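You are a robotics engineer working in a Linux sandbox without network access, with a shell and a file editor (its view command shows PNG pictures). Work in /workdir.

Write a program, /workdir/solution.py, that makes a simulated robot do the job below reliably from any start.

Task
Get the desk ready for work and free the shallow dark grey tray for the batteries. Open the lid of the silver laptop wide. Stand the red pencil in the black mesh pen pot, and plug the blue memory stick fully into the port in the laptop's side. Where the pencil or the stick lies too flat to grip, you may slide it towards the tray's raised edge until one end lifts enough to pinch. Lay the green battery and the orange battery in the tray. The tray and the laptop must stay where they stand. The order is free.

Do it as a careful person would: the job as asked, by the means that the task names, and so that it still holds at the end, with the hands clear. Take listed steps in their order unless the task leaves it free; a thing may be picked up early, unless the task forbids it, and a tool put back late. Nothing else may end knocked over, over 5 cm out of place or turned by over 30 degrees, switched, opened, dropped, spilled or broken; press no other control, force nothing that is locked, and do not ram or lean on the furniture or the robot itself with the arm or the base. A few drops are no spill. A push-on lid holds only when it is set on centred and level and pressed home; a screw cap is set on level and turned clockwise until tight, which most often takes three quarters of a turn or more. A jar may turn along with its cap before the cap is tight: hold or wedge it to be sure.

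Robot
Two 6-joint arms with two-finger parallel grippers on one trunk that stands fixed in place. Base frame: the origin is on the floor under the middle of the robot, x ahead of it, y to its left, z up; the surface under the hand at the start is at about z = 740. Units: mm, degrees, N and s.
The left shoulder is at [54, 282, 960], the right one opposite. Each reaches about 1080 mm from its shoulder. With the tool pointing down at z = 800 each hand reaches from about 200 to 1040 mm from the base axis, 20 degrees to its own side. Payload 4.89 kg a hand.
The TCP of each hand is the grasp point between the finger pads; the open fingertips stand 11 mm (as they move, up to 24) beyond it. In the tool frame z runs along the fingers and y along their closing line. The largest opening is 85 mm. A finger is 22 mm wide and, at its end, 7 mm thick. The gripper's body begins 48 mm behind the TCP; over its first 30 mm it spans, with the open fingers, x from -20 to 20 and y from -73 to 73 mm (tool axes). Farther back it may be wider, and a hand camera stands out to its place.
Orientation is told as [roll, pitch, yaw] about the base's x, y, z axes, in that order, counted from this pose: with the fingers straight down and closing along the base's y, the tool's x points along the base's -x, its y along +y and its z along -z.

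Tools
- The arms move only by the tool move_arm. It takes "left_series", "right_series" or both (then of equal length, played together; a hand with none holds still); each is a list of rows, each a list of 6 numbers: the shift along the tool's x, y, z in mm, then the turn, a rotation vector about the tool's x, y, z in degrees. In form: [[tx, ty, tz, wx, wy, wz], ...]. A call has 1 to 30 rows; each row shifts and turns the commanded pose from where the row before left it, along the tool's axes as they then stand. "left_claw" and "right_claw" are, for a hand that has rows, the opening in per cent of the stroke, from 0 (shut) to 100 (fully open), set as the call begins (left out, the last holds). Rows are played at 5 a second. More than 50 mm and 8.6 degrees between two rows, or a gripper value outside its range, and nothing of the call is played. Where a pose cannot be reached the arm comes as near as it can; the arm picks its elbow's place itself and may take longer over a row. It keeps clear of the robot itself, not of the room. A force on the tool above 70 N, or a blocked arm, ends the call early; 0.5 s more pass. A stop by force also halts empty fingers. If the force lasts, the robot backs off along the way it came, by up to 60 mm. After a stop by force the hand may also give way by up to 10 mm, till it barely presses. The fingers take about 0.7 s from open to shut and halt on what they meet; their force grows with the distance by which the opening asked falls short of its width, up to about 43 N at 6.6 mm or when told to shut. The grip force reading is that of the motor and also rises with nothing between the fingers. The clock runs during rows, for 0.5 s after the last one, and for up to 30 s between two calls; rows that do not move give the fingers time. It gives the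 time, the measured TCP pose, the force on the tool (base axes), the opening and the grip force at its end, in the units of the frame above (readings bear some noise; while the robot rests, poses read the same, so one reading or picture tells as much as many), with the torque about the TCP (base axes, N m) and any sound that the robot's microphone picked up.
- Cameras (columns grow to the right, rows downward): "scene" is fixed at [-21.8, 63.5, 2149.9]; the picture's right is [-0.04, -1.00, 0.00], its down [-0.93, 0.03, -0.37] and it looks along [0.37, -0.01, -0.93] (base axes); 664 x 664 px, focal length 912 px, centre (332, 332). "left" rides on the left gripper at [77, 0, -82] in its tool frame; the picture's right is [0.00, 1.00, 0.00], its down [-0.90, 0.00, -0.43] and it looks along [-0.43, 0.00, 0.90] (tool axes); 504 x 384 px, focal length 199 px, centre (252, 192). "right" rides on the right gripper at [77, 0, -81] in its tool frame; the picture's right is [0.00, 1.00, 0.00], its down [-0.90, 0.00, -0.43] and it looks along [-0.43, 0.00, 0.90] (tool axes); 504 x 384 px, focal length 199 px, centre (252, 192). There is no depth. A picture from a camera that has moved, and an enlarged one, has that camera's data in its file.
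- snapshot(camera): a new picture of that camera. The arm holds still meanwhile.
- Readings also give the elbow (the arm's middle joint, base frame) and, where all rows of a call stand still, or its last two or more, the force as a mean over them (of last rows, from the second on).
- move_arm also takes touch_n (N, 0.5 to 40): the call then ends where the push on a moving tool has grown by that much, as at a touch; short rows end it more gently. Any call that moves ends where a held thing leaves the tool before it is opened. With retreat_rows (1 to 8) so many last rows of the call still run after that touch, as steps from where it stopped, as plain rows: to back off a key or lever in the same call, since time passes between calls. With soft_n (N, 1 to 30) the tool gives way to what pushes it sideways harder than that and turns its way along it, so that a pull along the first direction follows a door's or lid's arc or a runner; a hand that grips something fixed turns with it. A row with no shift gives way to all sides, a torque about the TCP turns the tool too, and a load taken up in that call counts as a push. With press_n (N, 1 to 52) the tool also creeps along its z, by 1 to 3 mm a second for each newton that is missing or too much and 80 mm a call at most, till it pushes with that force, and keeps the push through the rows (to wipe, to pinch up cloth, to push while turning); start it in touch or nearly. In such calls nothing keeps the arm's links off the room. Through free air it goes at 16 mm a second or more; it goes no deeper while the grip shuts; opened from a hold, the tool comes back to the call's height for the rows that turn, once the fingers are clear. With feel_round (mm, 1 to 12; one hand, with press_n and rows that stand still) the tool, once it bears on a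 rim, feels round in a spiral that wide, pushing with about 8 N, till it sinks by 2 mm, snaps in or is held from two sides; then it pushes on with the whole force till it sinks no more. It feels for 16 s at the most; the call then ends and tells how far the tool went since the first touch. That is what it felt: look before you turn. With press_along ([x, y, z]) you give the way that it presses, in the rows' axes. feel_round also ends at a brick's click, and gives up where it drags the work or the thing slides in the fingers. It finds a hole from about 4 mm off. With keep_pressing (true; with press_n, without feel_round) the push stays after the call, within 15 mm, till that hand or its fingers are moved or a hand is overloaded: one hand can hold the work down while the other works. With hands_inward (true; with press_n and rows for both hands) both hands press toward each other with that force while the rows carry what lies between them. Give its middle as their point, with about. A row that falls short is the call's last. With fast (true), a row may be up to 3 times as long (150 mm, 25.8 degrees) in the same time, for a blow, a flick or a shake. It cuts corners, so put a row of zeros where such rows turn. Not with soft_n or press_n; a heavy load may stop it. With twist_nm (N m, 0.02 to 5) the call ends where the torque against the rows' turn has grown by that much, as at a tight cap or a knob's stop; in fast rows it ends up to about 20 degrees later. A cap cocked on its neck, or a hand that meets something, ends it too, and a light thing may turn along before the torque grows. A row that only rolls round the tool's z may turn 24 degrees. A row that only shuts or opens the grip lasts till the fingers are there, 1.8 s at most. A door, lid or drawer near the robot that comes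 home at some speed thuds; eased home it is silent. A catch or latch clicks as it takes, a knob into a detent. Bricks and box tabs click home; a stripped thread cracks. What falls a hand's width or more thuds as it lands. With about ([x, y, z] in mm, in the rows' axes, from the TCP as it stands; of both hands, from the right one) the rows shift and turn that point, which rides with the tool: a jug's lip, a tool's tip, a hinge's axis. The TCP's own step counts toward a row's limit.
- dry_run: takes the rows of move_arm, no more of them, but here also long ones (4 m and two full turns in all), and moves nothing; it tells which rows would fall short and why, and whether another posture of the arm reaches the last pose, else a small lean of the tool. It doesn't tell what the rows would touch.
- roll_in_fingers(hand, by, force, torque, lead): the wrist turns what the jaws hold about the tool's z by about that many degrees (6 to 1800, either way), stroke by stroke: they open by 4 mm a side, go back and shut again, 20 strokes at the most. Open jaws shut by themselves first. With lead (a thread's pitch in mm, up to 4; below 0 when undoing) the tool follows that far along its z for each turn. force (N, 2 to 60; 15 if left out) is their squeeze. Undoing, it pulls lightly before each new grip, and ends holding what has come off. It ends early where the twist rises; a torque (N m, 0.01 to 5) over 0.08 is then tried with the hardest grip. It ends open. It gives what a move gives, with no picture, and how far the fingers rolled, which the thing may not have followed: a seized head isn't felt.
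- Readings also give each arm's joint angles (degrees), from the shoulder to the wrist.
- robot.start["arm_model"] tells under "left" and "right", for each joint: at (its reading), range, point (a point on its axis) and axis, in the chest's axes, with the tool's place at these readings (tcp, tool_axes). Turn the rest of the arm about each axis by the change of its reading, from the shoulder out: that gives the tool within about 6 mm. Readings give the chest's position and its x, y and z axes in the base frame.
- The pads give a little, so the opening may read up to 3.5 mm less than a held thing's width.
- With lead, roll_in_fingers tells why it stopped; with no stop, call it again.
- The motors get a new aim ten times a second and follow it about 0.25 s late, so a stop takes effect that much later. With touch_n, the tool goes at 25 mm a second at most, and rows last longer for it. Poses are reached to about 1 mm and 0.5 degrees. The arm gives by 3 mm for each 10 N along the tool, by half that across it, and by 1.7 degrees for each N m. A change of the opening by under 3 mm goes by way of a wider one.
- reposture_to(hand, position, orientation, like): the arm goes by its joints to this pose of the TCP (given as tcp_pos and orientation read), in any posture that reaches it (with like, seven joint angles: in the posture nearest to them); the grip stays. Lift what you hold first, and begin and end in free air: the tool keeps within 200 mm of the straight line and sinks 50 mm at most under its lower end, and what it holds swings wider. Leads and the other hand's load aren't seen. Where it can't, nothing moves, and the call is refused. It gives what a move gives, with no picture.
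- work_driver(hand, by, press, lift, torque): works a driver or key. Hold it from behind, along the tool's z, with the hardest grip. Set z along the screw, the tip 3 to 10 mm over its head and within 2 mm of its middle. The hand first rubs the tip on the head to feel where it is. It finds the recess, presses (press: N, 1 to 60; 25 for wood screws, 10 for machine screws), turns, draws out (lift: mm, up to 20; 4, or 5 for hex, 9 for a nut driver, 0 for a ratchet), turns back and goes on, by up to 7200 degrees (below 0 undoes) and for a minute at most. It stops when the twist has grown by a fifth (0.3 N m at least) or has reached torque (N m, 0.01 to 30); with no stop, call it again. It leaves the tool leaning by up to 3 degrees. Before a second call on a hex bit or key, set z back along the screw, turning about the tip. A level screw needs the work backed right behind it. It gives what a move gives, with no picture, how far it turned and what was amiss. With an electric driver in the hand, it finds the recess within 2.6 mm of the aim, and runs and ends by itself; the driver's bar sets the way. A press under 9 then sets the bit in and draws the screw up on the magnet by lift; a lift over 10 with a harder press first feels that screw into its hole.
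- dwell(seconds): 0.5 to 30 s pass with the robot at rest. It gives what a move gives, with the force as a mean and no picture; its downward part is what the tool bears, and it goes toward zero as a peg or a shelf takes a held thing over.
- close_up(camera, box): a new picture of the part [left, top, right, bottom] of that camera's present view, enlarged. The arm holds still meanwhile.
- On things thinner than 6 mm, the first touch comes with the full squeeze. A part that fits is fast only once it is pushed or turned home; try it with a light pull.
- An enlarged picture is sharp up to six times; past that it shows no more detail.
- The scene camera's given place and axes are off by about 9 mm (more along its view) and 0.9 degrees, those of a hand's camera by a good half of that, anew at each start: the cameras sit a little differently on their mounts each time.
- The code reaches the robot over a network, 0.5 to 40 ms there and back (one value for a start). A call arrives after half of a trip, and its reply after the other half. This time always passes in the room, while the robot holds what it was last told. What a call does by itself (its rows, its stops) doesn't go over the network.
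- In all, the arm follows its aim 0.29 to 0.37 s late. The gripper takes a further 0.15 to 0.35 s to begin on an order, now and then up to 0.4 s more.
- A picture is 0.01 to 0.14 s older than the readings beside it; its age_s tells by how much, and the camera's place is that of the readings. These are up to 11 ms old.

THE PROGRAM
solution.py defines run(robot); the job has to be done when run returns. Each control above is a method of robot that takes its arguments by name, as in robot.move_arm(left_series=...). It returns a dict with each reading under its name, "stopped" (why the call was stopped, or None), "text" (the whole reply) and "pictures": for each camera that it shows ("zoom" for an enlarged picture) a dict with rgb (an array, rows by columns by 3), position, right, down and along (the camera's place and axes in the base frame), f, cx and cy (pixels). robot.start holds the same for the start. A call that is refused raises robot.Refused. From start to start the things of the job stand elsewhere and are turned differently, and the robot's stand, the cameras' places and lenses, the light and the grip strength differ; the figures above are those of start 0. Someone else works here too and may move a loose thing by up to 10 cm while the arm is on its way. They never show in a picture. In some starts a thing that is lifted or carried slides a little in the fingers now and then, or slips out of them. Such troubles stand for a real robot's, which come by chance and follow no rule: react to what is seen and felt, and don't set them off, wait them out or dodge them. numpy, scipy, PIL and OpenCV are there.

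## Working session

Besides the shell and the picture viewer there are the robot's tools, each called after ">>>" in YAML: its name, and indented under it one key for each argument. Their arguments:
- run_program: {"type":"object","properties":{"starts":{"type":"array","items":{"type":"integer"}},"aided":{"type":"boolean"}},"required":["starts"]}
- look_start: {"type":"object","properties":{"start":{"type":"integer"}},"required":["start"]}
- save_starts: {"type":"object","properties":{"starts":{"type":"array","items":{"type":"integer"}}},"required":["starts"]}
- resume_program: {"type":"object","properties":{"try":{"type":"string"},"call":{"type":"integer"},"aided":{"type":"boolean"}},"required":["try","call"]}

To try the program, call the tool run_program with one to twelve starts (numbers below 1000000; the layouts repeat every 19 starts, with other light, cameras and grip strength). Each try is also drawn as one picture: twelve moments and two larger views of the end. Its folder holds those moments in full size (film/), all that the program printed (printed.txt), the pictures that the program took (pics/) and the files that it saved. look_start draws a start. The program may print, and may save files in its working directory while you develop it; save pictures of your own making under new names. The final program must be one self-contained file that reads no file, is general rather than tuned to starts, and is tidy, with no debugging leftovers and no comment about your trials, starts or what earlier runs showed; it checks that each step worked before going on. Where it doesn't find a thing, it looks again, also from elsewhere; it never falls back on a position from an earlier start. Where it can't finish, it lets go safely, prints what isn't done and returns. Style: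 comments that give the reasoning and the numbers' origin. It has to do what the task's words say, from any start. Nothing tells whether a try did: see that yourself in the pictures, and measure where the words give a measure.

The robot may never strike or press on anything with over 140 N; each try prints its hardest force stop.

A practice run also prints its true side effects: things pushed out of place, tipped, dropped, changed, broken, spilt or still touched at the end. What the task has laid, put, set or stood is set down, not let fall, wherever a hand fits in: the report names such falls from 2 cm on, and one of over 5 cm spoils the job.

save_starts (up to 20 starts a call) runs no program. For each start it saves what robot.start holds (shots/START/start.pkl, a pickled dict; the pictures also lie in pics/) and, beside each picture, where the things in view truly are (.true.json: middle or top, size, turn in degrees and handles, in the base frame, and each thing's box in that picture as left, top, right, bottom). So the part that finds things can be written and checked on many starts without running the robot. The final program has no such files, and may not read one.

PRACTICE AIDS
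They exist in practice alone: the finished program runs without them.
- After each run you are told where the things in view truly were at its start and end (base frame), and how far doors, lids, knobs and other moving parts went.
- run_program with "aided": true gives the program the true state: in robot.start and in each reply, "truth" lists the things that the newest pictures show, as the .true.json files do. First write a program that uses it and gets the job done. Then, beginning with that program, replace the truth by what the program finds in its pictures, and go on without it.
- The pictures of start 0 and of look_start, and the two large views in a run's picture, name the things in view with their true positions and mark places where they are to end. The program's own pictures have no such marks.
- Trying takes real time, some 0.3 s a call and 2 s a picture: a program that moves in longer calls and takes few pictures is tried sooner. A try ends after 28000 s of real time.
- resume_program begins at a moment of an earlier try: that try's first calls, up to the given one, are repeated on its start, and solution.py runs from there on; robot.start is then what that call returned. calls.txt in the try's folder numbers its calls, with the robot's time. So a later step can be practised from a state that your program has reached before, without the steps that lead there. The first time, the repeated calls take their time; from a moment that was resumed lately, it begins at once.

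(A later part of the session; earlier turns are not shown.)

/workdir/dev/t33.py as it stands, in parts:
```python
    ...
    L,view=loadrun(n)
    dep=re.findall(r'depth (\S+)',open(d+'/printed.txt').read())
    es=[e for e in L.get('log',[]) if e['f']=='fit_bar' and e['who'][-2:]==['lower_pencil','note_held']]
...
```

View /workdir/runs/037_start200002/film.png

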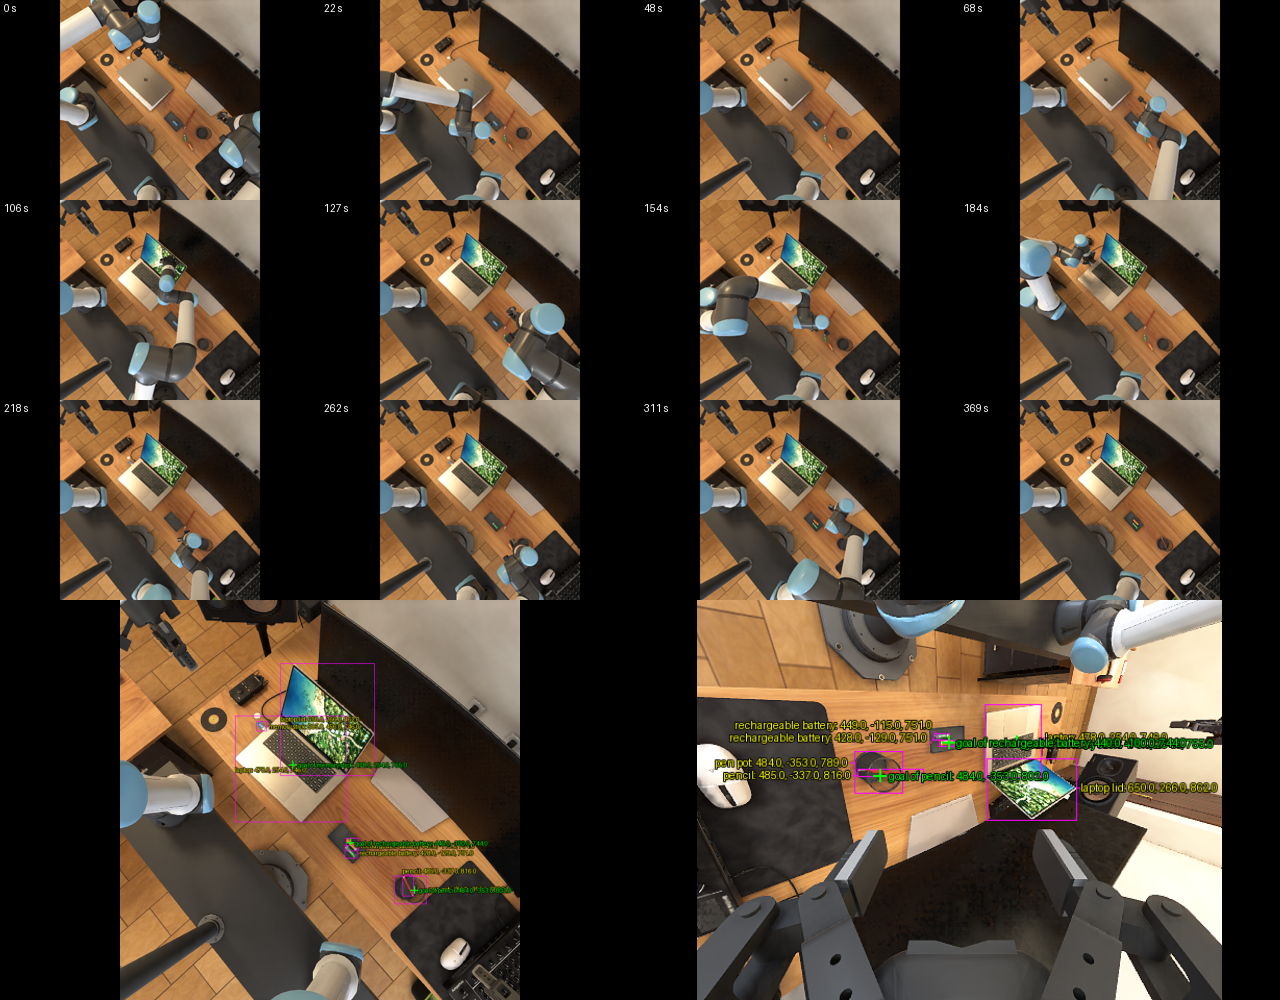

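>>> run_program:
  starts: [200010,200011,200012,200013,200014,200015,200016,200017,200018]

```text
start 200010: the program ran to its end; ended at 381 s after 189 calls; force stops 0; side effects: none; picture: runs/038_start200010/film.png
truly, at the start (base frame, mm): laptop lid middle [490.0, 205.0, 805.0], turned to 24.4 degrees (shut 0.0, open 130.0); pencil middle [383.0, -256.0, 744.0], turned 22.0 degrees; pen pot middle [545.0, -335.0, 789.0], turned 91.0 degrees; memory stick middle [440.0, -171.0, 747.0], turned 90.0 degrees; laptop middle [478.0, 204.0, 746.0], turned 8.0 degrees; rechargeable battery middle [535.0, -449.0, 747.0], turned 106.0 degrees; battery tray top [440.0, -150.0, 744.0], turned -90.0 degrees; rechargeable battery middle [624.0, -334.0, 747.0], turned 100.0 degrees; curved monitor middle [765.0, -171.0, 1043.0], turned to 0.0 degrees (shut -3.0, open 14.0)
truly, at the end (base frame, mm): laptop lid middle [651.0, 216.0, 862.0], turned to 114.3 degrees (shut 0.0, open 130.0); pencil middle [546.0, -319.0, 815.0], turned -82.0 degrees; pen pot middle [545.0, -335.0, 789.0], turned 91.0 degrees; memory stick middle [505.0, 406.0, 746.0], turned 2.0 degrees; laptop middle [478.0, 204.0, 746.0], turned 5.0 degrees; rechargeable battery middle [433.0, -184.0, 751.0], turned 180.0 degrees; battery tray top [440.0, -151.0, 744.0], turned -90.0 degrees; rechargeable battery middle [432.0, -120.0, 751.0], turned 179.0 degrees
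truly, parts that move: laptop lid turns from 0 (shut) to 130 (open) degrees: 24.4 at the start, 24.4 to 114.3 on the way, 114.3 at the end; curved monitor turns from -3 (shut) to 14 (open) degrees: 0 at the start, 0 to 0 on the way, 0 at the end; laptop trackpad slides from 0 (shut) to 1 (open) mm: -0 at the start, -0 to -0 on the way, -0 at the end; interface line knob turns from 0 (shut) to 270 (open) degrees: 100 at the start, 100 to 100 on the way, 100 at the end; interface gain knob turns from 0 (shut) to 270 (open) degrees: 0 at the start, 0 to 0 on the way, 0 at the end; interface output knob turns from 0 (shut) to 270 (open) degrees: 170 at the start, 170 to 170 on the way, 170 at the end; left mouse button slides from 0 (shut) to 1 (open) mm: -0 at the start, -0 to -0 on the way, -0 at the end; right mouse button slides from 0 (shut) to 1 (open) mm: -0 at the start, -0 to -0 on the way, -0 at the end
All done.

start 200011: the program ran to its end; ended at 442 s after 230 calls; force stops 0; side effects: none; picture: runs/038_start200011/film.png
truly, at the start (base frame, mm): laptop lid middle [490.0, 255.0, 805.0], turned to 24.4 degrees (shut 0.0, open 130.0); pencil middle [496.0, -184.0, 744.0], turned -85.0 degrees; pen pot middle [567.0, -260.0, 789.0], turned -10.0 degrees; memory stick middle [440.0, -121.0, 747.0], turned 90.0 degrees; laptop middle [478.0, 254.0, 746.0], turned 8.0 degrees; rechargeable battery middle [414.0, -339.0, 747.0], turned 68.0 degrees; battery tray top [440.0, -100.0, 744.0], turned -90.0 degrees; rechargeable battery middle [342.0, -165.0, 747.0], turned -51.0 degrees; curved monitor middle [765.0, -120.0, 1043.0], turned to 0.0 degrees (shut -3.0, open 14.0); laptop trackpad middle [412.0, 250.0, 751.0],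 slid to -0.0 (shut 0.0, open 1.0); interface output knob middle [775.0, 162.0, 791.0], turned to 170.0 degrees (shut 0.0, open 270.0); audio interface middle [782.0, 200.0, 762.0], turned -76.0 degrees
truly, at the end (base frame, mm): laptop lid middle [651.0, 266.0, 862.0], turned to 114.0 degrees (shut 0.0, open 130.0); pencil middle [582.0, -255.0, 815.0], turned -153.0 degrees; pen pot middle [567.0, -260.0, 789.0], turned -9.0 degrees; memory stick middle [505.0, 456.0, 746.0], turned -1.0 degrees; laptop middle [478.0, 254.0, 746.0], turned 5.0 degrees; rechargeable battery middle [428.0, -132.0, 751.0], turned 0.0 degrees; battery tray top [440.0, -100.0, 744.0], turned -90.0 degrees; rechargeable battery middle [433.0, -67.0, 751.0], turned 0.0 degrees
truly, parts that move: laptop lid turns from 0 (shut) to 130 (open) degrees: 24.4 at the start, 24.4 to 114 on the way, 114 at the end; curved monitor turns from -3 (shut) to 14 (open) degrees: 0 at the start, 0 to 0 on the way, 0 at the end; laptop trackpad slides from 0 (shut) to 1 (open) mm: -0 at the start, -0 to -0 on the way, -0 at the end; interface output knob turns from 0 (shut) to 270 (open) degrees: 170 at the start, 170 to 170 on the way, 170 at the end; interface gain knob turns from 0 (shut) to 270 (open) degrees: 0 at the start, 0 to 0 on the way, 0 at the end; left mouse button slides from 0 (shut) to 1 (open) mm: -0 at the start, -0 to -0 on the way, -0 at the end; right mouse button slides from 0 (shut) to 1 (open) mm: -0 at the start, -0 to -0 on the way, -0 at the end; interface line knob turns from 0 (shut) to 270 (open) degrees: 100 at the start, 100 to 100 on the way, 100 at the end
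Trying to stand the pencil in the pot: held like this, the pencil does not reach the pot's floor.
All done.

start 200012: the program ran to its end; ended at 374 s after 191 calls; force stops 0; side effects: none; picture: runs/038_start200012/film.png
truly, at the start (base frame, mm): laptop lid middle [540.0, 255.0, 805.0], turned to 24.4 degrees (shut 0.0, open 130.0); pencil middle [457.0, 18.0, 744.0], turned 147.0 degrees; pen pot middle [628.0, -250.0, 789.0], turned -4.0 degrees; memory stick middle [490.0, -121.0, 747.0], turned 90.0 degrees; laptop middle [528.0, 254.0, 746.0], turned 8.0 degrees; rechargeable battery middle [522.0, -378.0, 747.0], turned 59.0 degrees; battery tray top [490.0, -100.0, 744.0], turned -90.0 degrees; rechargeable battery middle [460.0, -292.0, 747.0], turned -110.0 degrees; curved monitor middle [815.0, -121.0, 1043.0], turned to 0.0 degrees (shut -3.0, open 14.0); interface gain knob middle [771.0, 210.0, 760.0], turned to 0.0 degrees (shut 0.0, open 270.0); interface output knob middle [825.0, 162.0, 791.0], turned to 170.0 degrees (shut 0.0, open 270.0); laptop trackpad middle [462.0, 250.0, 751.0], slid to -0.0 (shut 0.0, open 1.0); audio interface middle [832.0, 200.0, 762.0], turned -76.0 degrees; laptop lead middle [865.0, 300.0, 745.0]; plastic token middle [572.0, 502.0, 742.0], turned -90.0 degrees
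truly, at the end (base frame, mm): laptop lid middle [700.0, 266.0, 862.0], turned to 113.8 degrees (shut 0.0, open 130.0); pencil middle [641.0, -240.0, 816.0], turned 38.0 degrees; pen pot middle [628.0, -250.0, 789.0], turned -4.0 degrees; memory stick middle [554.0, 456.0, 746.0], turned -175.0 degrees; laptop middle [528.0, 254.0, 746.0], turned 5.0 degrees; rechargeable battery middle [486.0, -133.0, 751.0], turned 0.0 degrees; battery tray top [490.0, -101.0, 744.0], turned -90.0 degrees; rechargeable battery middle [484.0, -68.0, 751.0], turned 180.0 degrees
truly, parts that move: laptop lid turns from 0 (shut) to 130 (open) degrees: 24.4 at the start, 24.4 to 113.8 on the way, 113.8 at the end; curved monitor turns from -3 (shut) to 14 (open) degrees: 0 at the start, 0 to 0 on the way, 0 at the end; interface gain knob turns from 0 (shut) to 270 (open) degrees: 0 at the start, 0 to 0 on the way, 0 at the end; interface output knob turns from 0 (shut) to 270 (open) degrees: 170 at the start, 170 to 170 on the way, 170 at the end; laptop trackpad slides from 0 (shut) to 1 (open) mm: -0 at the start, -0 to -0 on the way, -0 at the end; left mouse button slides from 0 (shut) to 1 (open) mm: -0 at the start, -0 to -0 on the way, -0 at the end; right mouse button slides from 0 (shut) to 1 (open) mm: -0 at the start, -0 to -0 on the way, -0 at the end; recorder erase button slides from 0 (shut) to 2 (open) mm: -0 at the start, -0 to -0 on the way, -0 at the end
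All done.

start 200013: the program ran to its end; ended at 365 s after 185 calls; force stops 0; side effects: none; picture: runs/038_start200013/film.png
truly, at the start (base frame, mm): laptop lid middle [490.0, 255.0, 805.0], turned to 24.4 degrees (shut 0.0, open 130.0); pencil middle [391.0, -28.0, 744.0], turned 2.0 degrees; pen pot middle [571.0, -223.0, 789.0], turned 98.0 degrees; memory stick middle [440.0, -121.0, 747.0], turned 90.0 degrees; laptop middle [478.0, 254.0, 746.0], turned 8.0 degrees; rechargeable battery middle [329.0, -323.0, 747.0], turned -123.0 degrees; battery tray top [440.0, -100.0, 744.0], turned -90.0 degrees; rechargeable battery middle [342.0, -167.0, 747.0], turned 154.0 degrees; curved monitor middle [765.0, -121.0, 1043.0], turned to 0.0 degrees (shut -3.0, open 14.0); monitor stand middle [783.0, -118.0, 925.0], turned -89.0 degrees; laptop trackpad middle [412.0, 250.0, 751.0], slid to -0.0 (shut 0.0, open 1.0); interface gain knob middle [721.0, 210.0, 760.0], turned to 0.0 degrees (shut 0.0, open 270.0); interface output knob middle [775.0, 162.0, 791.0], turned to 170.0 degrees (shut 0.0, open 270.0); interface line knob middle [733.0, 166.0, 760.0], turned to 100.0 degrees (shut 0.0, open 270.0); battery tray middle [440.0, -100.0, 744.0], turned -90.0 degrees; audio interface middle [782.0, 200.0, 762.0], turned -76.0 degrees
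truly, at the end (base frame, mm): laptop lid middle [650.0, 266.0, 862.0], turned to 113.7 degrees (shut 0.0, open 130.0); pencil middle [583.0, -214.0, 815.0], turned -138.0 degrees; pen pot middle [571.0, -223.0, 789.0], turned 98.0 degrees; memory stick middle [505.0, 456.0, 746.0], turned 1.0 degrees; laptop middle [478.0, 254.0, 746.0], turned 5.0 degrees; rechargeable battery middle [433.0, -134.0, 751.0], turned -180.0 degrees; battery tray top [440.0, -100.0, 744.0], turned -90.0 degrees; rechargeable battery middle [428.0, -69.0, 751.0], turned 180.0 degrees
truly, parts that move: laptop lid turns from 0 (shut) to 130 (open) degrees: 24.4 at the start, 24.4 to 113.7 on the way, 113.7 at the end; curved monitor turns from -3 (shut) to 14 (open) degrees: 0 at the start, 0 to 0 on the way, 0 at the end; laptop trackpad slides from 0 (shut) to 1 (open) mm: -0 at the start, -0 to -0 on the way, -0 at the end; interface gain knob turns from 0 (shut) to 270 (open) degrees: 0 at the start, 0 to 0 on the way, 0 at the end; interface output knob turns from 0 (shut) to 270 (open) degrees: 170 at the start, 170 to 170 on the way, 170 at the end; interface line knob turns from 0 (shut) to 270 (open) degrees: 100 at the start, 100 to 100 on the way, 100 at the end; left mouse button slides from 0 (shut) to 1 (open) mm: -0 at the start, -0 to -0 on the way, -0 at the end; right mouse button slides from 0 (shut) to 1 (open) mm: -0 at the start, -0 to -0 on the way, -0 at the end
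All done.

start 200014: the program ran to its end; ended at 455 s after 226 calls; force stops 0; side effects: none; picture: runs/038_start200014/film.png
truly, at the start (base frame, mm): laptop lid middle [440.0, 305.0, 805.0], turned to 24.4 degrees (shut 0.0, open 130.0); pencil middle [438.0, -10.0, 744.0], turned -84.0 degrees; pen pot middle [537.0, -299.0, 789.0], turned -149.0 degrees; memory stick middle [390.0, -71.0, 747.0], turned 90.0 degrees; laptop middle [428.0, 304.0, 746.0], turned 8.0 degrees; rechargeable battery middle [308.0, -15.0, 747.0], turned 27.0 degrees; battery tray top [390.0, -50.0, 744.0], turned -90.0 degrees; rechargeable battery middle [551.0, -210.0, 747.0], turned 69.0 degrees; curved monitor middle [715.0, -70.0, 1043.0], turned to 0.0 degrees (shut -3.0, open 14.0); monitor stand middle [733.0, -68.0, 925.0], turned -89.0 degrees; interface gain knob middle [671.0, 261.0, 760.0], turned to 0.0 degrees (shut 0.0, open 270.0); interface line knob middle [683.0, 216.0, 760.0], turned to 100.0 degrees (shut 0.0, open 270.0); audio interface middle [732.0, 250.0, 762.0], turned -76.0 degrees
truly, at the end (base frame, mm): laptop lid middle [601.0, 316.0, 862.0], turned to 114.2 degrees (shut 0.0, open 130.0); pencil middle [537.0, -284.0, 815.0], turned -85.0 degrees; pen pot middle [537.0, -300.0, 789.0], turned -148.0 degrees; memory stick middle [455.0, 506.0, 746.0], turned -166.0 degrees; laptop middle [428.0, 304.0, 746.0], turned 5.0 degrees; rechargeable battery middle [384.0, -81.0, 751.0], turned 0.0 degrees; battery tray top [391.0, -50.0, 744.0], turned -90.0 degrees; rechargeable battery middle [406.0, -32.0, 751.0], turned -4.0 degrees
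truly, parts that move: laptop lid turns from 0 (shut) to 130 (open) degrees: 24.4 at the start, 24.4 to 114.2 on the way, 114.2 at the end; curved monitor turns from -3 (shut) to 14 (open) degrees: 0 at the start, 0 to 0 on the way, 0 at the end; interface gain knob turns from 0 (shut) to 270 (open) degrees: 0 at the start, 0 to 0 on the way, 0 at the end; interface line knob turns from 0 (shut) to 270 (open) degrees: 100 at the start, 100 to 100 on the way, 100 at the end; laptop trackpad slides from 0 (shut) to 1 (open) mm: -0 at the start, -0 to -0 on the way, -0 at the end; left mouse button slides from 0 (shut) to 1 (open) mm: -0 at the start, -0 to -0 on the way, -0 at the end; monitor power button slides from 0 (shut) to 2 (open) mm: -0 at the start, -0 to -0 on the way, -0 at the end; right mouse button slides from 0 (shut) to 1 (open) mm: -0 at the start, -0 to -0 on the way, -0 at the end
Trying to plug in the memory stick: the memory stick is no longer where it was seen.
All done.

start 200015: the program ran to its end; ended at 390 s after 201 calls; force stops 0; side effects: none; picture: runs/038_start200015/film.png
truly, at the start (base frame, mm): laptop lid middle [490.0, 205.0, 805.0], turned to 24.4 degrees (shut 0.0, open 130.0); pencil middle [522.0, -301.0, 744.0], turned 6.0 degrees; pen pot middle [562.0, -406.0, 789.0], turned 135.0 degrees; memory stick middle [440.0, -171.0, 747.0], turned 90.0 degrees; laptop middle [478.0, 204.0, 746.0], turned 8.0 degrees; rechargeable battery middle [334.0, -116.0, 747.0], turned -163.0 degrees; battery tray top [440.0, -150.0, 744.0], turned -90.0 degrees; rechargeable battery middle [461.0, -368.0, 747.0], turned 65.0 degrees; curved monitor middle [765.0, -171.0, 1043.0], turned to 0.0 degrees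 (shut -3.0, open 14.0)
truly, at the end (base frame, mm): laptop lid middle [651.0, 216.0, 862.0], turned to 114.1 degrees (shut 0.0, open 130.0); pencil middle [557.0, -392.0, 815.0], turned -76.0 degrees; pen pot middle [562.0, -406.0, 789.0], turned 135.0 degrees; memory stick middle [505.0, 406.0, 746.0], turned 1.0 degrees; laptop middle [478.0, 204.0, 746.0], turned 5.0 degrees; rechargeable battery middle [430.0, -160.0, 751.0], turned 14.0 degrees; battery tray top [440.0, -150.0, 744.0], turned -90.0 degrees; rechargeable battery middle [439.0, -110.0, 751.0], turned 90.0 degrees
truly, parts that move: laptop lid turns from 0 (shut) to 130 (open) degrees: 24.4 at the start, 24.4 to 114.1 on the way, 114.1 at the end; curved monitor turns from -3 (shut) to 14 (open) degrees: 0 at the start, 0 to 0 on the way, 0 at the end; laptop trackpad slides from 0 (shut) to 1 (open) mm: -0 at the start, -0 to -0 on the way, -0 at the end; interface line knob turns from 0 (shut) to 270 (open) degrees: 100 at the start, 100 to 100 on the way, 100 at the end; interface gain knob turns from 0 (shut) to 270 (open) degrees: 0 at the start, 0 to 0 on the way, 0 at the end; interface output knob turns from 0 (shut) to 270 (open) degrees: 170 at the start, 170 to 170 on the way, 170 at the end; left mouse button slides from 0 (shut) to 1 (open) mm: -0 at the start, -0 to -0 on the way, -0 at the end; right mouse button slides from 0 (shut) to 1 (open) mm: -0 at the start, -0 to -0 on the way, -0 at the end
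Trying to lay the green battery in the tray: the green battery is no longer where it was seen.
Trying to lay the green battery in the tray: the right arm was stopped: stopped in row 4 (right hand): the held thing left the tool; the commanded pose is now the measured one.
Trying to lay the green battery in the tray: the right arm was stopped: stopped in row 8 (right hand): the held thing left the tool; the commanded pose is now the measured one.
All done.

start 200016: the program ran to its end; ended at 417 s after 225 calls; force stops 0; side effects: none; picture: runs/038_start200016/film.png
truly, at the start (base frame, mm): laptop lid middle [490.0, 305.0, 805.0], turned to 24.4 degrees (shut 0.0, open 130.0); pencil middle [424.0, 71.0, 744.0], turned 23.0 degrees; pen pot middle [533.0, -308.0, 789.0], turned -65.0 degrees; memory stick middle [440.0, -71.0, 747.0], turned 90.0 degrees; laptop middle [478.0, 304.0, 746.0], turned 8.0 degrees; rechargeable battery middle [361.0, -90.0, 747.0], turned -51.0 degrees; battery tray top [440.0, -50.0, 744.0], turned -90.0 degrees; rechargeable battery middle [369.0, -305.0, 747.0], turned -106.0 degrees; curved monitor middle [765.0, -70.0, 1043.0], turned to 0.0 degrees (shut -3.0, open 14.0); monitor stand middle [783.0, -68.0, 925.0], turned -89.0 degrees; battery tray middle [440.0, -50.0, 744.0], turned -90.0 degrees
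truly, at the end (base frame, mm): laptop lid middle [650.0, 316.0, 862.0], turned to 113.9 degrees (shut 0.0, open 130.0); pencil middle [549.0, -308.0, 816.0], turned -8.0 degrees; pen pot middle [533.0, -308.0, 789.0], turned -65.0 degrees; memory stick middle [505.0, 506.0, 746.0], turned 1.0 degrees; laptop middle [478.0, 304.0, 746.0], turned 5.0 degrees; rechargeable battery middle [435.0, -83.0, 751.0], turned 0.0 degrees; battery tray top [440.0, -50.0, 744.0], turned -90.0 degrees; rechargeable battery middle [429.0, -19.0, 751.0], turned 0.0 degrees
truly, parts that move: laptop lid turns from 0 (shut) to 130 (open) degrees: 24.4 at the start, 24.4 to 113.9 on the way, 113.9 at the end; curved monitor turns from -3 (shut) to 14 (open) degrees: 0 at the start, 0 to 0 on the way, 0 at the end; laptop trackpad slides from 0 (shut) to 1 (open) mm: -0 at the start, -0 to -0 on the way, -0 at the end; interface line knob turns from 0 (shut) to 270 (open) degrees: 100 at the start, 100 to 100 on the way, 100 at the end; interface gain knob turns from 0 (shut) to 270 (open) degrees: 0 at the start, 0 to 0 on the way, 0 at the end; interface output knob turns from 0 (shut) to 270 (open) degrees: 170 at the start, 170 to 170 on the way, 170 at the end; left mouse button slides from 0 (shut) to 1 (open) mm: -0 at the start, -0 to -0 on the way, -0 at the end; right mouse button slides from 0 (shut) to 1 (open) mm: -0 at the start, -0 to -0 on the way, -0 at the end
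Trying to lay the orange battery in the tray: the right arm was stopped: stopped in row 11 (right hand): the held thing left the tool; the commanded pose is now the measured one.
Trying to lay the orange battery in the tray: the right arm was stopped: stopped in row 4 (right hand): the held thing left the tool; the commanded pose is now the measured one.
All done.

start 200017: the program ran to its end; ended at 374 s after 194 calls; force stops 0; side effects: none; picture: runs/038_start200017/film.png
truly, at the start (base frame, mm): laptop lid middle [440.0, 305.0, 805.0], turned to 24.4 degrees (shut 0.0, open 130.0); pencil middle [340.0, -130.0, 744.0], turned 172.0 degrees; pen pot middle [430.0, -222.0, 789.0], turned 112.0 degrees; memory stick middle [390.0, -71.0, 747.0], turned 90.0 degrees; laptop middle [428.0, 304.0, 746.0], turned 8.0 degrees; rechargeable battery middle [506.0, -100.0, 747.0], turned 151.0 degrees; battery tray top [390.0, -50.0, 744.0], turned -90.0 degrees; rechargeable battery middle [292.0, -310.0, 747.0], turned 28.0 degrees; curved monitor middle [715.0, -70.0, 1043.0], turned to 0.0 degrees (shut -3.0, open 14.0); monitor stand middle [733.0, -68.0, 925.0], turned -89.0 degrees; interface output knob middle [725.0, 212.0, 791.0], turned to 170.0 degrees (shut 0.0, open 270.0); battery tray middle [390.0, -50.0, 744.0], turned -90.0 degrees; interface gain knob middle [671.0, 261.0, 760.0], turned to 0.0 degrees (shut 0.0, open 270.0)
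truly, at the end (base frame, mm): laptop lid middle [600.0, 316.0, 862.0], turned to 113.8 degrees (shut 0.0, open 130.0); pencil middle [425.0, -206.0, 816.0], turned 115.0 degrees; pen pot middle [430.0, -222.0, 789.0], turned 112.0 degrees; memory stick middle [455.0, 506.0, 746.0], turned 0.0 degrees; laptop middle [428.0, 304.0, 746.0], turned 5.0 degrees; rechargeable battery middle [377.0, -82.0, 751.0], turned 180.0 degrees; battery tray top [390.0, -50.0, 744.0], turned -90.0 degrees; rechargeable battery middle [393.0, -18.0, 751.0], turned 0.0 degrees
truly, parts that move: laptop lid turns from 0 (shut) to 130 (open) degrees: 24.4 at the start, 24.4 to 113.8 on the way, 113.8 at the end; curved monitor turns from -3 (shut) to 14 (open) degrees: 0 at the start, 0 to 0 on the way, 0 at the end; interface output knob turns from 0 (shut) to 270 (open) degrees: 170 at the start, 170 to 170 on the way, 170 at the end; interface gain knob turns from 0 (shut) to 270 (open) degrees: 0 at the start, 0 to 0 on the way, 0 at the end; laptop trackpad slides from 0 (shut) to 1 (open) mm: -0 at the start, -0 to -0 on the way, -0 at the end; interface line knob turns from 0 (shut) to 270 (open) degrees: 100 at the start, 100 to 100 on the way, 100 at the end; left mouse button slides from 0 (shut) to 1 (open) mm: -0 at the start, -0 to -0 on the way, -0 at the end; right mouse button slides from 0 (shut) to 1 (open) mm: -0 at the start, -0 to -0 on the way, -0 at the end
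All done.

start 200018: the program ran to its end; ended at 361 s after 189 calls; force stops 0; side effects: none; picture: runs/038_start200018/film.png
truly, at the start (base frame, mm): laptop lid middle [540.0, 305.0, 805.0], turned to 24.4 degrees (shut 0.0, open 130.0); pencil middle [422.0, 98.0, 744.0], turned -9.0 degrees; pen pot middle [545.0, -293.0, 789.0], turned 157.0 degrees; memory stick middle [490.0, -71.0, 747.0], turned 90.0 degrees; laptop middle [528.0, 304.0, 746.0], turned 8.0 degrees; rechargeable battery middle [384.0, -230.0, 747.0], turned 120.0 degrees; battery tray top [490.0, -50.0, 744.0], turned -90.0 degrees; rechargeable battery middle [387.0, -110.0, 747.0], turned -136.0 degrees; curved monitor middle [815.0, -71.0, 1043.0], turned to 0.0 degrees (shut -3.0, open 14.0); laptop trackpad middle [462.0, 300.0, 751.0], slid to -0.0 (shut 0.0, open 1.0)
truly, at the end (base frame, mm): laptop lid middle [700.0, 316.0, 862.0], turned to 114.1 degrees (shut 0.0, open 130.0); pencil middle [561.0, -291.0, 816.0], turned 2.0 degrees; pen pot middle [545.0, -293.0, 789.0], turned 157.0 degrees; memory stick middle [554.0, 506.0, 746.0], turned -173.0 degrees; laptop middle [528.0, 304.0, 746.0], turned 5.0 degrees; rechargeable battery middle [481.0, -81.0, 751.0], turned 180.0 degrees; battery tray top [490.0, -50.0, 744.0], turned -90.0 degrees; rechargeable battery middle [481.0, -19.0, 751.0], turned 180.0 degrees
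truly, parts that move: laptop lid turns from 0 (shut) to 130 (open) degrees: 24.4 at the start, 24.4 to 114.1 on the way, 114.1 at the end; curved monitor turns from -3 (shut) to 14 (open) degrees: 0 at the start, 0 to 0 on the way, 0 at the end; laptop trackpad slides from 0 (shut) to 1 (open) mm: -0 at the start, -0 to -0 on the way, -0 at the end; interface line knob turns from 0 (shut) to 270 (open) degrees: 100 at the start, 100 to 100 on the way, 100 at the end; interface gain knob turns from 0 (shut) to 270 (open) degrees: 0 at the start, 0 to 0 on the way, 0 at the end; interface output knob turns from 0 (shut) to 270 (open) degrees: 170 at the start, 170 to 170 on the way, 170 at the end; left mouse button slides from 0 (shut) to 1 (open) mm: -0 at the start, -0 to -0 on the way, -0 at the end; right mouse button slides from 0 (shut) to 1 (open) mm: -0 at the start, -0 to -0 on the way, -0 at the end
All done.
```

```bash
cd /workdir && md5sum solution.py && grep -c "" runs/03[78]_*/printed.txt | tr '\n' ' ' | sed 's#runs/03._start##g; s#/printed.txt##g'; echo; grep -H "Trying\|Seeing\|Not done" runs/03[78]_*/printed.txt | sed 's#runs/03._start##; s#/printed.txt##' | cut -c1-150; echo; head -c 500 runs/038_start200011/calls.txt; echo; grep -il "thud" runs/03[78]_*/*.txt; for d in runs/03[78]_*; do echo -n "$(grep -ci snap\\b $d/calls.txt) "; done
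```

```text
1066a603d73ba194cf83ffaddad611c5  solution.py
200000:2 200001:1 200002:1 200003:1 200004:2 200005:1 200006:1 200007:3 200008:2 200009:1 200010:1 200011:2 200012:1 200013:1 200014:2 200015:4 200016:3 200017:1 200018:1 
200000:Trying to stand the pencil in the pot: held like this, the pencil does not reach the pot's floor.
200004:Trying to lay the orange battery in the tray: the orange battery is no longer where it was seen.
200007:Trying to lay the orange battery in the tray: the right arm was stopped: stopped in row 7 (right hand): the held thing left the tool; the comma
200007:Trying to lay the orange battery in the tray: the right arm was stopped: stopped in row 11 (right hand): the held thing left the tool; the comm
200008:Trying to plug in the memory stick: the memory stick is no longer where it was seen.
200011:Trying to stand the pencil in the pot: held like this, the pencil does not reach the pot's floor.
200014:Trying to plug in the memory stick: the memory stick is no longer where it was seen.
200015:Trying to lay the green battery in the tray: the green battery is no longer where it was seen.
200015:Trying to lay the green battery in the tray: the right arm was stopped: stopped in row 4 (right hand): the held thing left the tool; the comman
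200015:Trying to lay the green battery in the tray: the right arm was stopped: stopped in row 8 (right hand): the held thing left the tool; the comman
200016:Trying to lay the orange battery in the tray: the right arm was stopped: stopped in row 11 (right hand): the held thing left the tool; the comm
200016:Trying to lay the orange battery in the tray: the right arm was stopped: stopped in row 4 (right hand): the held thing left the tool; the comma

1 3.3 s move_arm
2 4.5 s move_arm
3 4.5 s close_up
4 4.6 s close_up
5 9.4 s move_arm
6 13.4 s move_arm
7 13.4 s close_up
8 16.1 s move_arm
9 16.1 s close_up
10 18.4 s move_arm
11 18.4 s close_up
12 21.8 s move_arm
13 21.9 s close_up
14 23.9 s move_arm
15 23.9 s close_up
16 29.8 s move_arm
17 29.8 s close_up
18 31.9 s move_arm
19 31.9 s close_up
20 42.2 s move_arm
21 42.2 s close_up
22 42.2 s close_up
23 47.4 s move_arm
24 50.6 s move_arm
25 50.6 s close_up
26 53.3 s move_arm
27 53.3 s close_up
2
0 0 0 0 0 0 0 0 0 0 0 0 0 0 0 0 0 0 0 
```

View /workdir/runs/038_start200015/film.png

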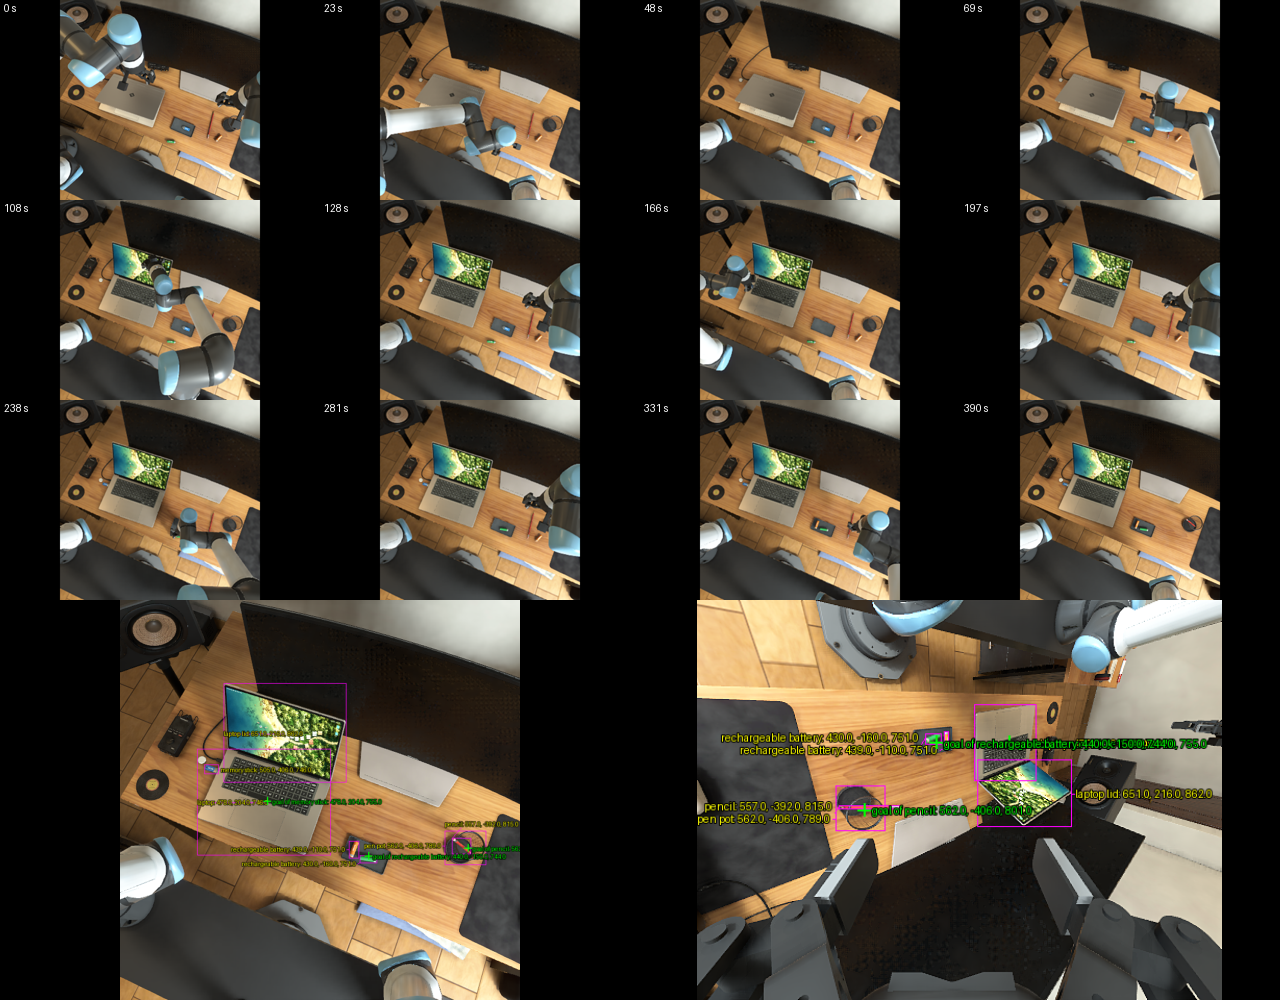

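```bash
cd /workdir && md5sum solution.py && wc -l solution.py && python3 -m py_compile solution.py && echo compiled && grep -nE "open\(|pickle|truth|\.json|imread|imwrite|np\.load|np\.save" solution.py; ls; ls -d */ | head -50
```

```text
1066a603d73ba194cf83ffaddad611c5  solution.py
1682 solution.py
compiled
__pycache__
dev
pics
runs
shots
solution.py
start0
tab.py
__pycache__/
dev/
pics/
runs/
shots/
start0/
```

```bash
cd /workdir && for f in $(find . -name printed.txt | grep -E "2000(0|1)[0-9]" | sort); do echo "=== $f"; cat $f | head -30; done
```

```text
=== ./runs/037_start200000/printed.txt
Trying to stand the pencil in the pot: held like this, the pencil does not reach the pot's floor.
All done.
=== ./runs/037_start200001/printed.txt
All done.
=== ./runs/037_start200002/printed.txt
All done.
=== ./runs/037_start200003/printed.txt
All done.
=== ./runs/037_start200004/printed.txt
Trying to lay the orange battery in the tray: the orange battery is no longer where it was seen.
All done.
=== ./runs/037_start200005/printed.txt
All done.
=== ./runs/037_start200006/printed.txt
All done.
=== ./runs/037_start200007/printed.txt
Trying to lay the orange battery in the tray: the right arm was stopped: stopped in row 7 (right hand): the held thing left the tool; the commanded pose is now the measured one.
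Trying to lay the orange battery in the tray: the right arm was stopped: stopped in row 11 (right hand): the held thing left the tool; the commanded pose is now the measured one.
All done.
=== ./runs/037_start200008/printed.txt
Trying to plug in the memory stick: the memory stick is no longer where it was seen.
All done.
=== ./runs/037_start200009/printed.txt
All done.
=== ./runs/038_start200010/printed.txt
All done.
=== ./runs/038_start200011/printed.txt
Trying to stand the pencil in the pot: held like this, the pencil does not reach the pot's floor.
All done.
=== ./runs/038_start200012/printed.txt
All done.
=== ./runs/038_start200013/printed.txt
All done.
=== ./runs/038_start200014/printed.txt
Trying to plug in the memory stick: the memory stick is no longer where it was seen.
All done.
=== ./runs/038_start200015/printed.txt
Trying to lay the green battery in the tray: the green battery is no longer where it was seen.
Trying to lay the green battery in the tray: the right arm was stopped: stopped in row 4 (right hand): the held thing left the tool; the commanded pose is now the measured one.
Trying to lay the green battery in the tray: the right arm was stopped: stopped in row 8 (right hand): the held thing left the tool; the commanded pose is now the measured one.
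All done.
=== ./runs/038_start200016/printed.txt
Trying to lay the orange battery in the tray: the right arm was stopped: stopped in row 11 (right hand): the held thing left the tool; the commanded pose is now the measured one.
Trying to lay the orange battery in the tray: the right arm was stopped: stopped in row 4 (right hand): the held thing left the tool; the commanded pose is now the measured one.
All done.
=== ./runs/038_start200017/printed.txt
All done.
=== ./runs/038_start200018/printed.txt
All done.
```

```bash
cd /workdir/runs/038_start200015 && ls && grep -n -i "left the tool" calls.txt | cut -c1-250; wc -l calls.txt; cut -c1-200 calls.txt | sed -n 1,200p | tail -110
```

```text
calls.txt
film
film.png
pics
printed.txt
solution.py
201 calls.txt
91 197.4 s close_up
92 201.6 s dry_run
93 206.7 s move_arm
94 206.7 s close_up
95 210.4 s move_arm
96 210.4 s close_up
97 211.6 s move_arm
98 211.7 s dry_run
99 216.5 s move_arm
100 216.5 s close_up
101 216.5 s close_up
102 221.3 s dry_run
103 225.0 s move_arm
104 225.0 s close_up
105 229.8 s move_arm
106 229.8 s close_up
107 231.0 s move_arm
108 233.8 s move_arm
109 235.1 s move_arm
110 236.3 s move_arm
111 237.5 s move_arm
112 239.8 s move_arm
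113 241.8 s move_arm
114 242.8 s move_arm
115 242.8 s dry_run
116 246.7 s move_arm
117 246.7 s close_up
118 246.7 s close_up
119 251.1 s dry_run
120 254.5 s move_arm
121 254.5 s close_up
122 259.1 s move_arm
123 259.1 s close_up
124 260.4 s move_arm
125 263.0 s move_arm
126 264.2 s move_arm
127 265.5 s move_arm
128 267.5 s move_arm
129 268.9 s move_arm
130 269.4 s dry_run
131 271.5 s move_arm
132 272.6 s move_arm
133 272.6 s dry_run
134 276.4 s move_arm
135 276.4 s close_up
136 276.5 s close_up
137 281.2 s dry_run
138 284.9 s move_arm
139 284.9 s close_up
140 288.7 s move_arm
141 288.7 s close_up
142 289.9 s move_arm
143 292.4 s move_arm
144 293.7 s move_arm
145 294.9 s move_arm
146 296.1 s move_arm
147 298.2 s move_arm
148 299.6 s move_arm
149 300.5 s dry_run
150 304.3 s move_arm
151 305.4 s move_arm
152 308.9 s move_arm
153 310.9 s move_arm
154 312.2 s move_arm
155 312.2 s dry_run
156 316.5 s move_arm
157 316.5 s close_up
158 316.5 s close_up
159 320.7 s dry_run
160 322.4 s move_arm
161 322.4 s close_up
162 322.4 s close_up
163 326.8 s close_up
164 327.2 s dry_run
165 331.3 s move_arm
166 331.3 s close_up
167 335.1 s move_arm
168 335.1 s close_up
169 336.3 s move_arm
170 339.0 s move_arm
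171 340.2 s move_arm
172 342.4 s move_arm
173 343.9 s move_arm
174 344.1 s dry_run
175 350.7 s move_arm
176 350.7 s close_up
177 356.3 s move_arm
178 357.3 s move_arm
179 360.7 s move_arm
180 360.7 s close_up
181 363.3 s move_arm
182 364.5 s move_arm
183 365.7 s move_arm
184 365.8 s dry_run
185 372.0 s move_arm
186 372.0 s close_up
187 372.4 s dry_run
188 375.0 s move_arm
189 375.0 s close_up
190 375.6 s dry_run
191 378.2 s move_arm
192 378.2 s close_up
193 378.2 s close_up
194 381.5 s dry_run
195 383.2 s move_arm
196 383.2 s close_up
197 383.6 s dry_run
198 386.2 s move_arm
199 386.2 s close_up
200 386.7 s dry_run
```

```bash
cd /workdir && grep -n "^def \|^class \|    def " solution.py | sed -n 1,200p | grep -i -E "batter|tray|run|attempt"; awk '/def lay_battery/,/^def [a-k,m-z]/' solution.py | head -120
```

```text
547:def fit_tray(view, centre, reach):
743:    def tray_in_place(self):
747:    def lies_in_tray(self, kind):
953:def tray_beds(scene, kind):
1024:def tray_spots(scene, *rows):
1218:    def note_tray(self, view, reach):
1430:    def put_tray_back(self):
1444:    def lay_in_tray(self, kind):
1494:    def drag_in_tray(self, points, shift):
1645:    def attempt(self, name, step):
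1665:def run(robot):
```

```bash
cd /workdir && sed -n 738,760p solution.py; sed -n 1440,1493p solution.py; sed -n 1615,1682p solution.py; cd runs/038_start200015; sed -n 76,92p calls.txt; ls film pics | head -120
```

```text
    def on_desk(self, point, margin):
        """The bare desk reaches from 120 mm before the origin to 200 mm behind it."""
        return margin - 120 < ((point - self.origin.p) @ self.foot.R)[0] < 200 - margin

    def tray_in_place(self):
        """Pictures agree on its place to 2 mm; a finger on its floor shifts it by a few more."""
        return self.origin is None or np.linalg.norm(self.tray.p - self.origin.p) < 8

    def lies_in_tray(self, kind):
        """Whether both ends are inside the walls, give or take the 2 mm that pictures err by."""
        if kind not in self.bars:
            return False
        bar = compose(inverse(self.tray), self.bars[kind])
        reach = np.abs(bar.p[:2]) + kind.length / 2 * np.abs(bar.R[:2, 0])
        return bool((reach < TRAY[:2] / 2 - TRAY_WALL + 2).all())

    def pot_distance(self, points):
        """A pencil that stands in the pot makes it 70 mm higher and 35 mm wider all round."""
        out = points - self.pot.p
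        across = np.hypot(out[..., 0], out[..., 1]) - POT_RADIUS - 35 * self.pencil_stands
        above = out[..., 2] - POT_HEIGHT - 70 * self.pencil_stands
        return (np.hypot(np.maximum(across, 0), np.maximum(above, 0))
        self.drag(arm, pose, shift)
        scene.tray = shifted(scene.tray, shift)
        self.survey()

    def lay_in_tray(self, kind):
        self.survey(kind)
        if not self.scene.lies_in_tray(kind):
            self.pick(self.right, kind)
            self.lay(self.right, tray_beds(self.scene, kind), 7.0)
            self.survey(kind)

    def plug_in(self):
        """Carry the stick to the port; lay it down there and grip anew if it sits badly."""
        scene, arm = self.scene, self.left
        self.survey(STICK)
        port = compose(scene.laptop, Pose(PORT, turn(UP, -90)))     # its x points into the port
        # Bare desk before the port; behind it lie the laptop's lead and other things.
        beds = [(compose(port, Pose(np.array([-out, -60, STICK.height / 2 - PORT[2]]), np.eye(3))),
                 out / 20) for out in (50, 60)]
        for _ in range(5):
            # Should it sit in the port after all, a straight lift would raise the laptop.
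            at_port = np.linalg.norm(scene.bars[STICK].p - port.p) < STICK.length / 2 + 6
            try:
                self.pick(arm, STICK, first=-6 * at_port * port.R[:, 0])
            except NoRoom:
                self.slide_free(arm)
                continue
            from_behind = arm.held.R[0, 0] < -0.99 and arm.held.p[0] < 0
            snapped_at = self.push_home(arm, port) if from_behind else None
            if snapped_at is None:
                self.lay(arm, beds, 7.0)
            elif self.leave_in_port(arm, snapped_at):
                self.plugged = True
                return
        raise Trouble("the stick did not snap into the port")

    def slide_free(self, arm):
        """Bring the stick out from where the fingers don't fit beside it."""
        scene = self.scene
        stick = scene.bars[STICK]
        if scene.on_laptop(stick.p):
            raise Trouble("the stick lies hemmed in on the laptop, which must not be pressed")
        pose, _ = touches(scene, arm, [stick.p + 20 * UP], without=[STICK])[0]
        self.travel(arm, backed(pose, HOVER - 16), opening=0)
        self.look_closely(arm, STICK)
        stick, shift = scene.bars[STICK], choose_slide(scene)
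        points = [stick.p + stick.R @ [x, 0, STICK.height / 2] for x in (0, -8, 8, -15, 15)]
        if scene.ground(stick.p) == DESK:
            pose, _ = touches(scene, arm, points, shift, without=[STICK])[0]
            self.drag(arm, pose, shift)
        else:
            self.drag_in_tray(points[:1], shift)
        scene.bars[STICK] = shifted(stick, shift)

        scene, before = self.scene, self.watched
        view = self.left.look(scene.pot.p + UP * POT_HEIGHT / 2, zoom=3.0)
        pot, score = fit_pot(view, scene.pot.p, 110)
        if score < 0.42:
            return False
        if before is None:
            self.watched = pot.p
        elif np.linalg.norm(pot.p - before) >= 15:
            self.watched, scene.pot = pot.p, shifted(scene.pot, pot.p - before)
            return True
        return False

    def note_pencil(self):
        """Whether the pencil stands in the pot, as seen from at least two sides."""
        scene, arm, views = self.scene, self.right, []
        for place in VANTAGES["right"]:
            self.look_from(arm, place)
            views.append(arm.look(scene.pot.p + POT_HEIGHT * UP, zoom=2.0))
            self.note_pot(views[-1], scene.pot.p, 110)
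            if len(views) > 1 and pencil_in_pot(views, scene.pot) > 0.6:
                return
        scene.pencil_stands = False
        raise Trouble("the pencil is not in the pot")

    def review(self):
        """A last look at what might have been disturbed since it was put in place."""
        self.survey(*(kind for kind in (GREEN, ORANGE) if self.scene.lies_in_tray(kind)))
        if self.scene.pencil_stands:
            self.note_pencil()

    def attempt(self, name, step):
        """Whether the step went through; after trouble, the hands are made free again.

        Any exception counts, a refused call too: nothing may end the work with a thing in hand.
        """
        try:
            step()
            return True
        except Exception as trouble:
            print(f"Trying to {name}: {trouble}.")
        for arm in (self.left, self.right):
            for remedy in (self.recover, self.recover, self.let_go):
                try:
                    remedy(arm)
                    break
                except Exception as trouble:
                    print(f"Trying to free the {arm.side} hand: {trouble}.")
        return False


def run(robot):
    work = Work(robot)
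    attempts = dict.fromkeys(work.jobs, 0)

    def to_do():
        return [name for name in work.undone() if attempts[name] < 9]

    if any(work.attempt("get my bearings", work.get_bearings) for _ in range(2)):
        while to_do():
            # A job that has failed three times waits for the others, which may be in its way.
            job = min(to_do(), key=lambda name: attempts[name] // 3)
            work.attempt(job, work.jobs[job][0])
            attempts[job] += 1
            if not to_do():
                work.attempt("review the work", work.review)
    for arm in (work.left, work.right):
        work.attempt("draw back", lambda: work.park(arm))
    print("Not done: " + "; ".join(work.undone()) + "." if work.undone() else "All done.")
76 170.7 s close_up
77 172.0 s move_arm
78 174.7 s move_arm
79 175.9 s move_arm
80 180.4 s move_arm
81 181.9 s move_arm
82 183.3 s move_arm
83 185.3 s move_arm
84 187.2 s move_arm
85 187.2 s close_up
86 187.4 s dry_run
87 193.7 s move_arm
88 193.7 s dry_run
89 197.3 s move_arm
90 197.4 s close_up
91 197.4 s close_up
92 201.6 s dry_run
film:
00_0s.png
01_23s.png
02_48s.png
03_69s.png
04_108s.png
05_128s.png
06_166s.png
07_197s.png
08_238s.png
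09_281s.png
10_331s.png
11_390s.png

pics:
000_left.json
000_left.png
000_right.json
000_right.png
000_scene.json
000_scene.png
003_zoom.json
003_zoom.png
004_zoom.json
004_zoom.png
008_zoom.json
008_zoom.png
011_zoom.json
011_zoom.png
013_zoom.json
013_zoom.png
016_zoom.json
016_zoom.png
018_zoom.json
018_zoom.png
021_zoom.json
021_zoom.png
023_zoom.json
023_zoom.png
026_zoom.json
026_zoom.png
027_zoom.json
027_zoom.png
031_zoom.json
031_zoom.png
034_zoom.json
034_zoom.png
036_zoom.json
036_zoom.png
039_zoom.json
039_zoom.png
041_zoom.json
041_zoom.png
044_zoom.json
044_zoom.png
046_zoom.json
046_zoom.png
049_zoom.json
049_zoom.png
050_zoom.json
050_zoom.png
064_left.json
064_left.png
071_zoom.json
071_zoom.png
072_zoom.json
072_zoom.png
080_zoom.json
080_zoom.png
082_zoom.json
082_zoom.png
095_zoom.json
095_zoom.png
106_zoom.json
106_zoom.png
112_zoom.json
112_zoom.png
113_zoom.json
113_zoom.png
116_zoom.json
116_zoom.png
119_zoom.json
119_zoom.png
123_zoom.json
123_zoom.png
124_zoom.json
124_zoom.png
128_zoom.json
128_zoom.png
130_zoom.json
130_zoom.png
142_zoom.json
142_zoom.png
143_zoom.json
143_zoom.png
147_zoom.json
147_zoom.png
149_zoom.json
149_zoom.png
162_zoom.json
162_zoom.png
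163_zoom.json
163_zoom.png
167_zoom.json
167_zoom.png
169_zoom.json
169_zoom.png
187_zoom.json
187_zoom.png
188_zoom.json
188_zoom.png
191_zoom.json
191_zoom.png
192_zoom.json
192_zoom.png
193_zoom.json
193_zoom.png
197_zoom.json
197_zoom.png
199_zoom.json
```

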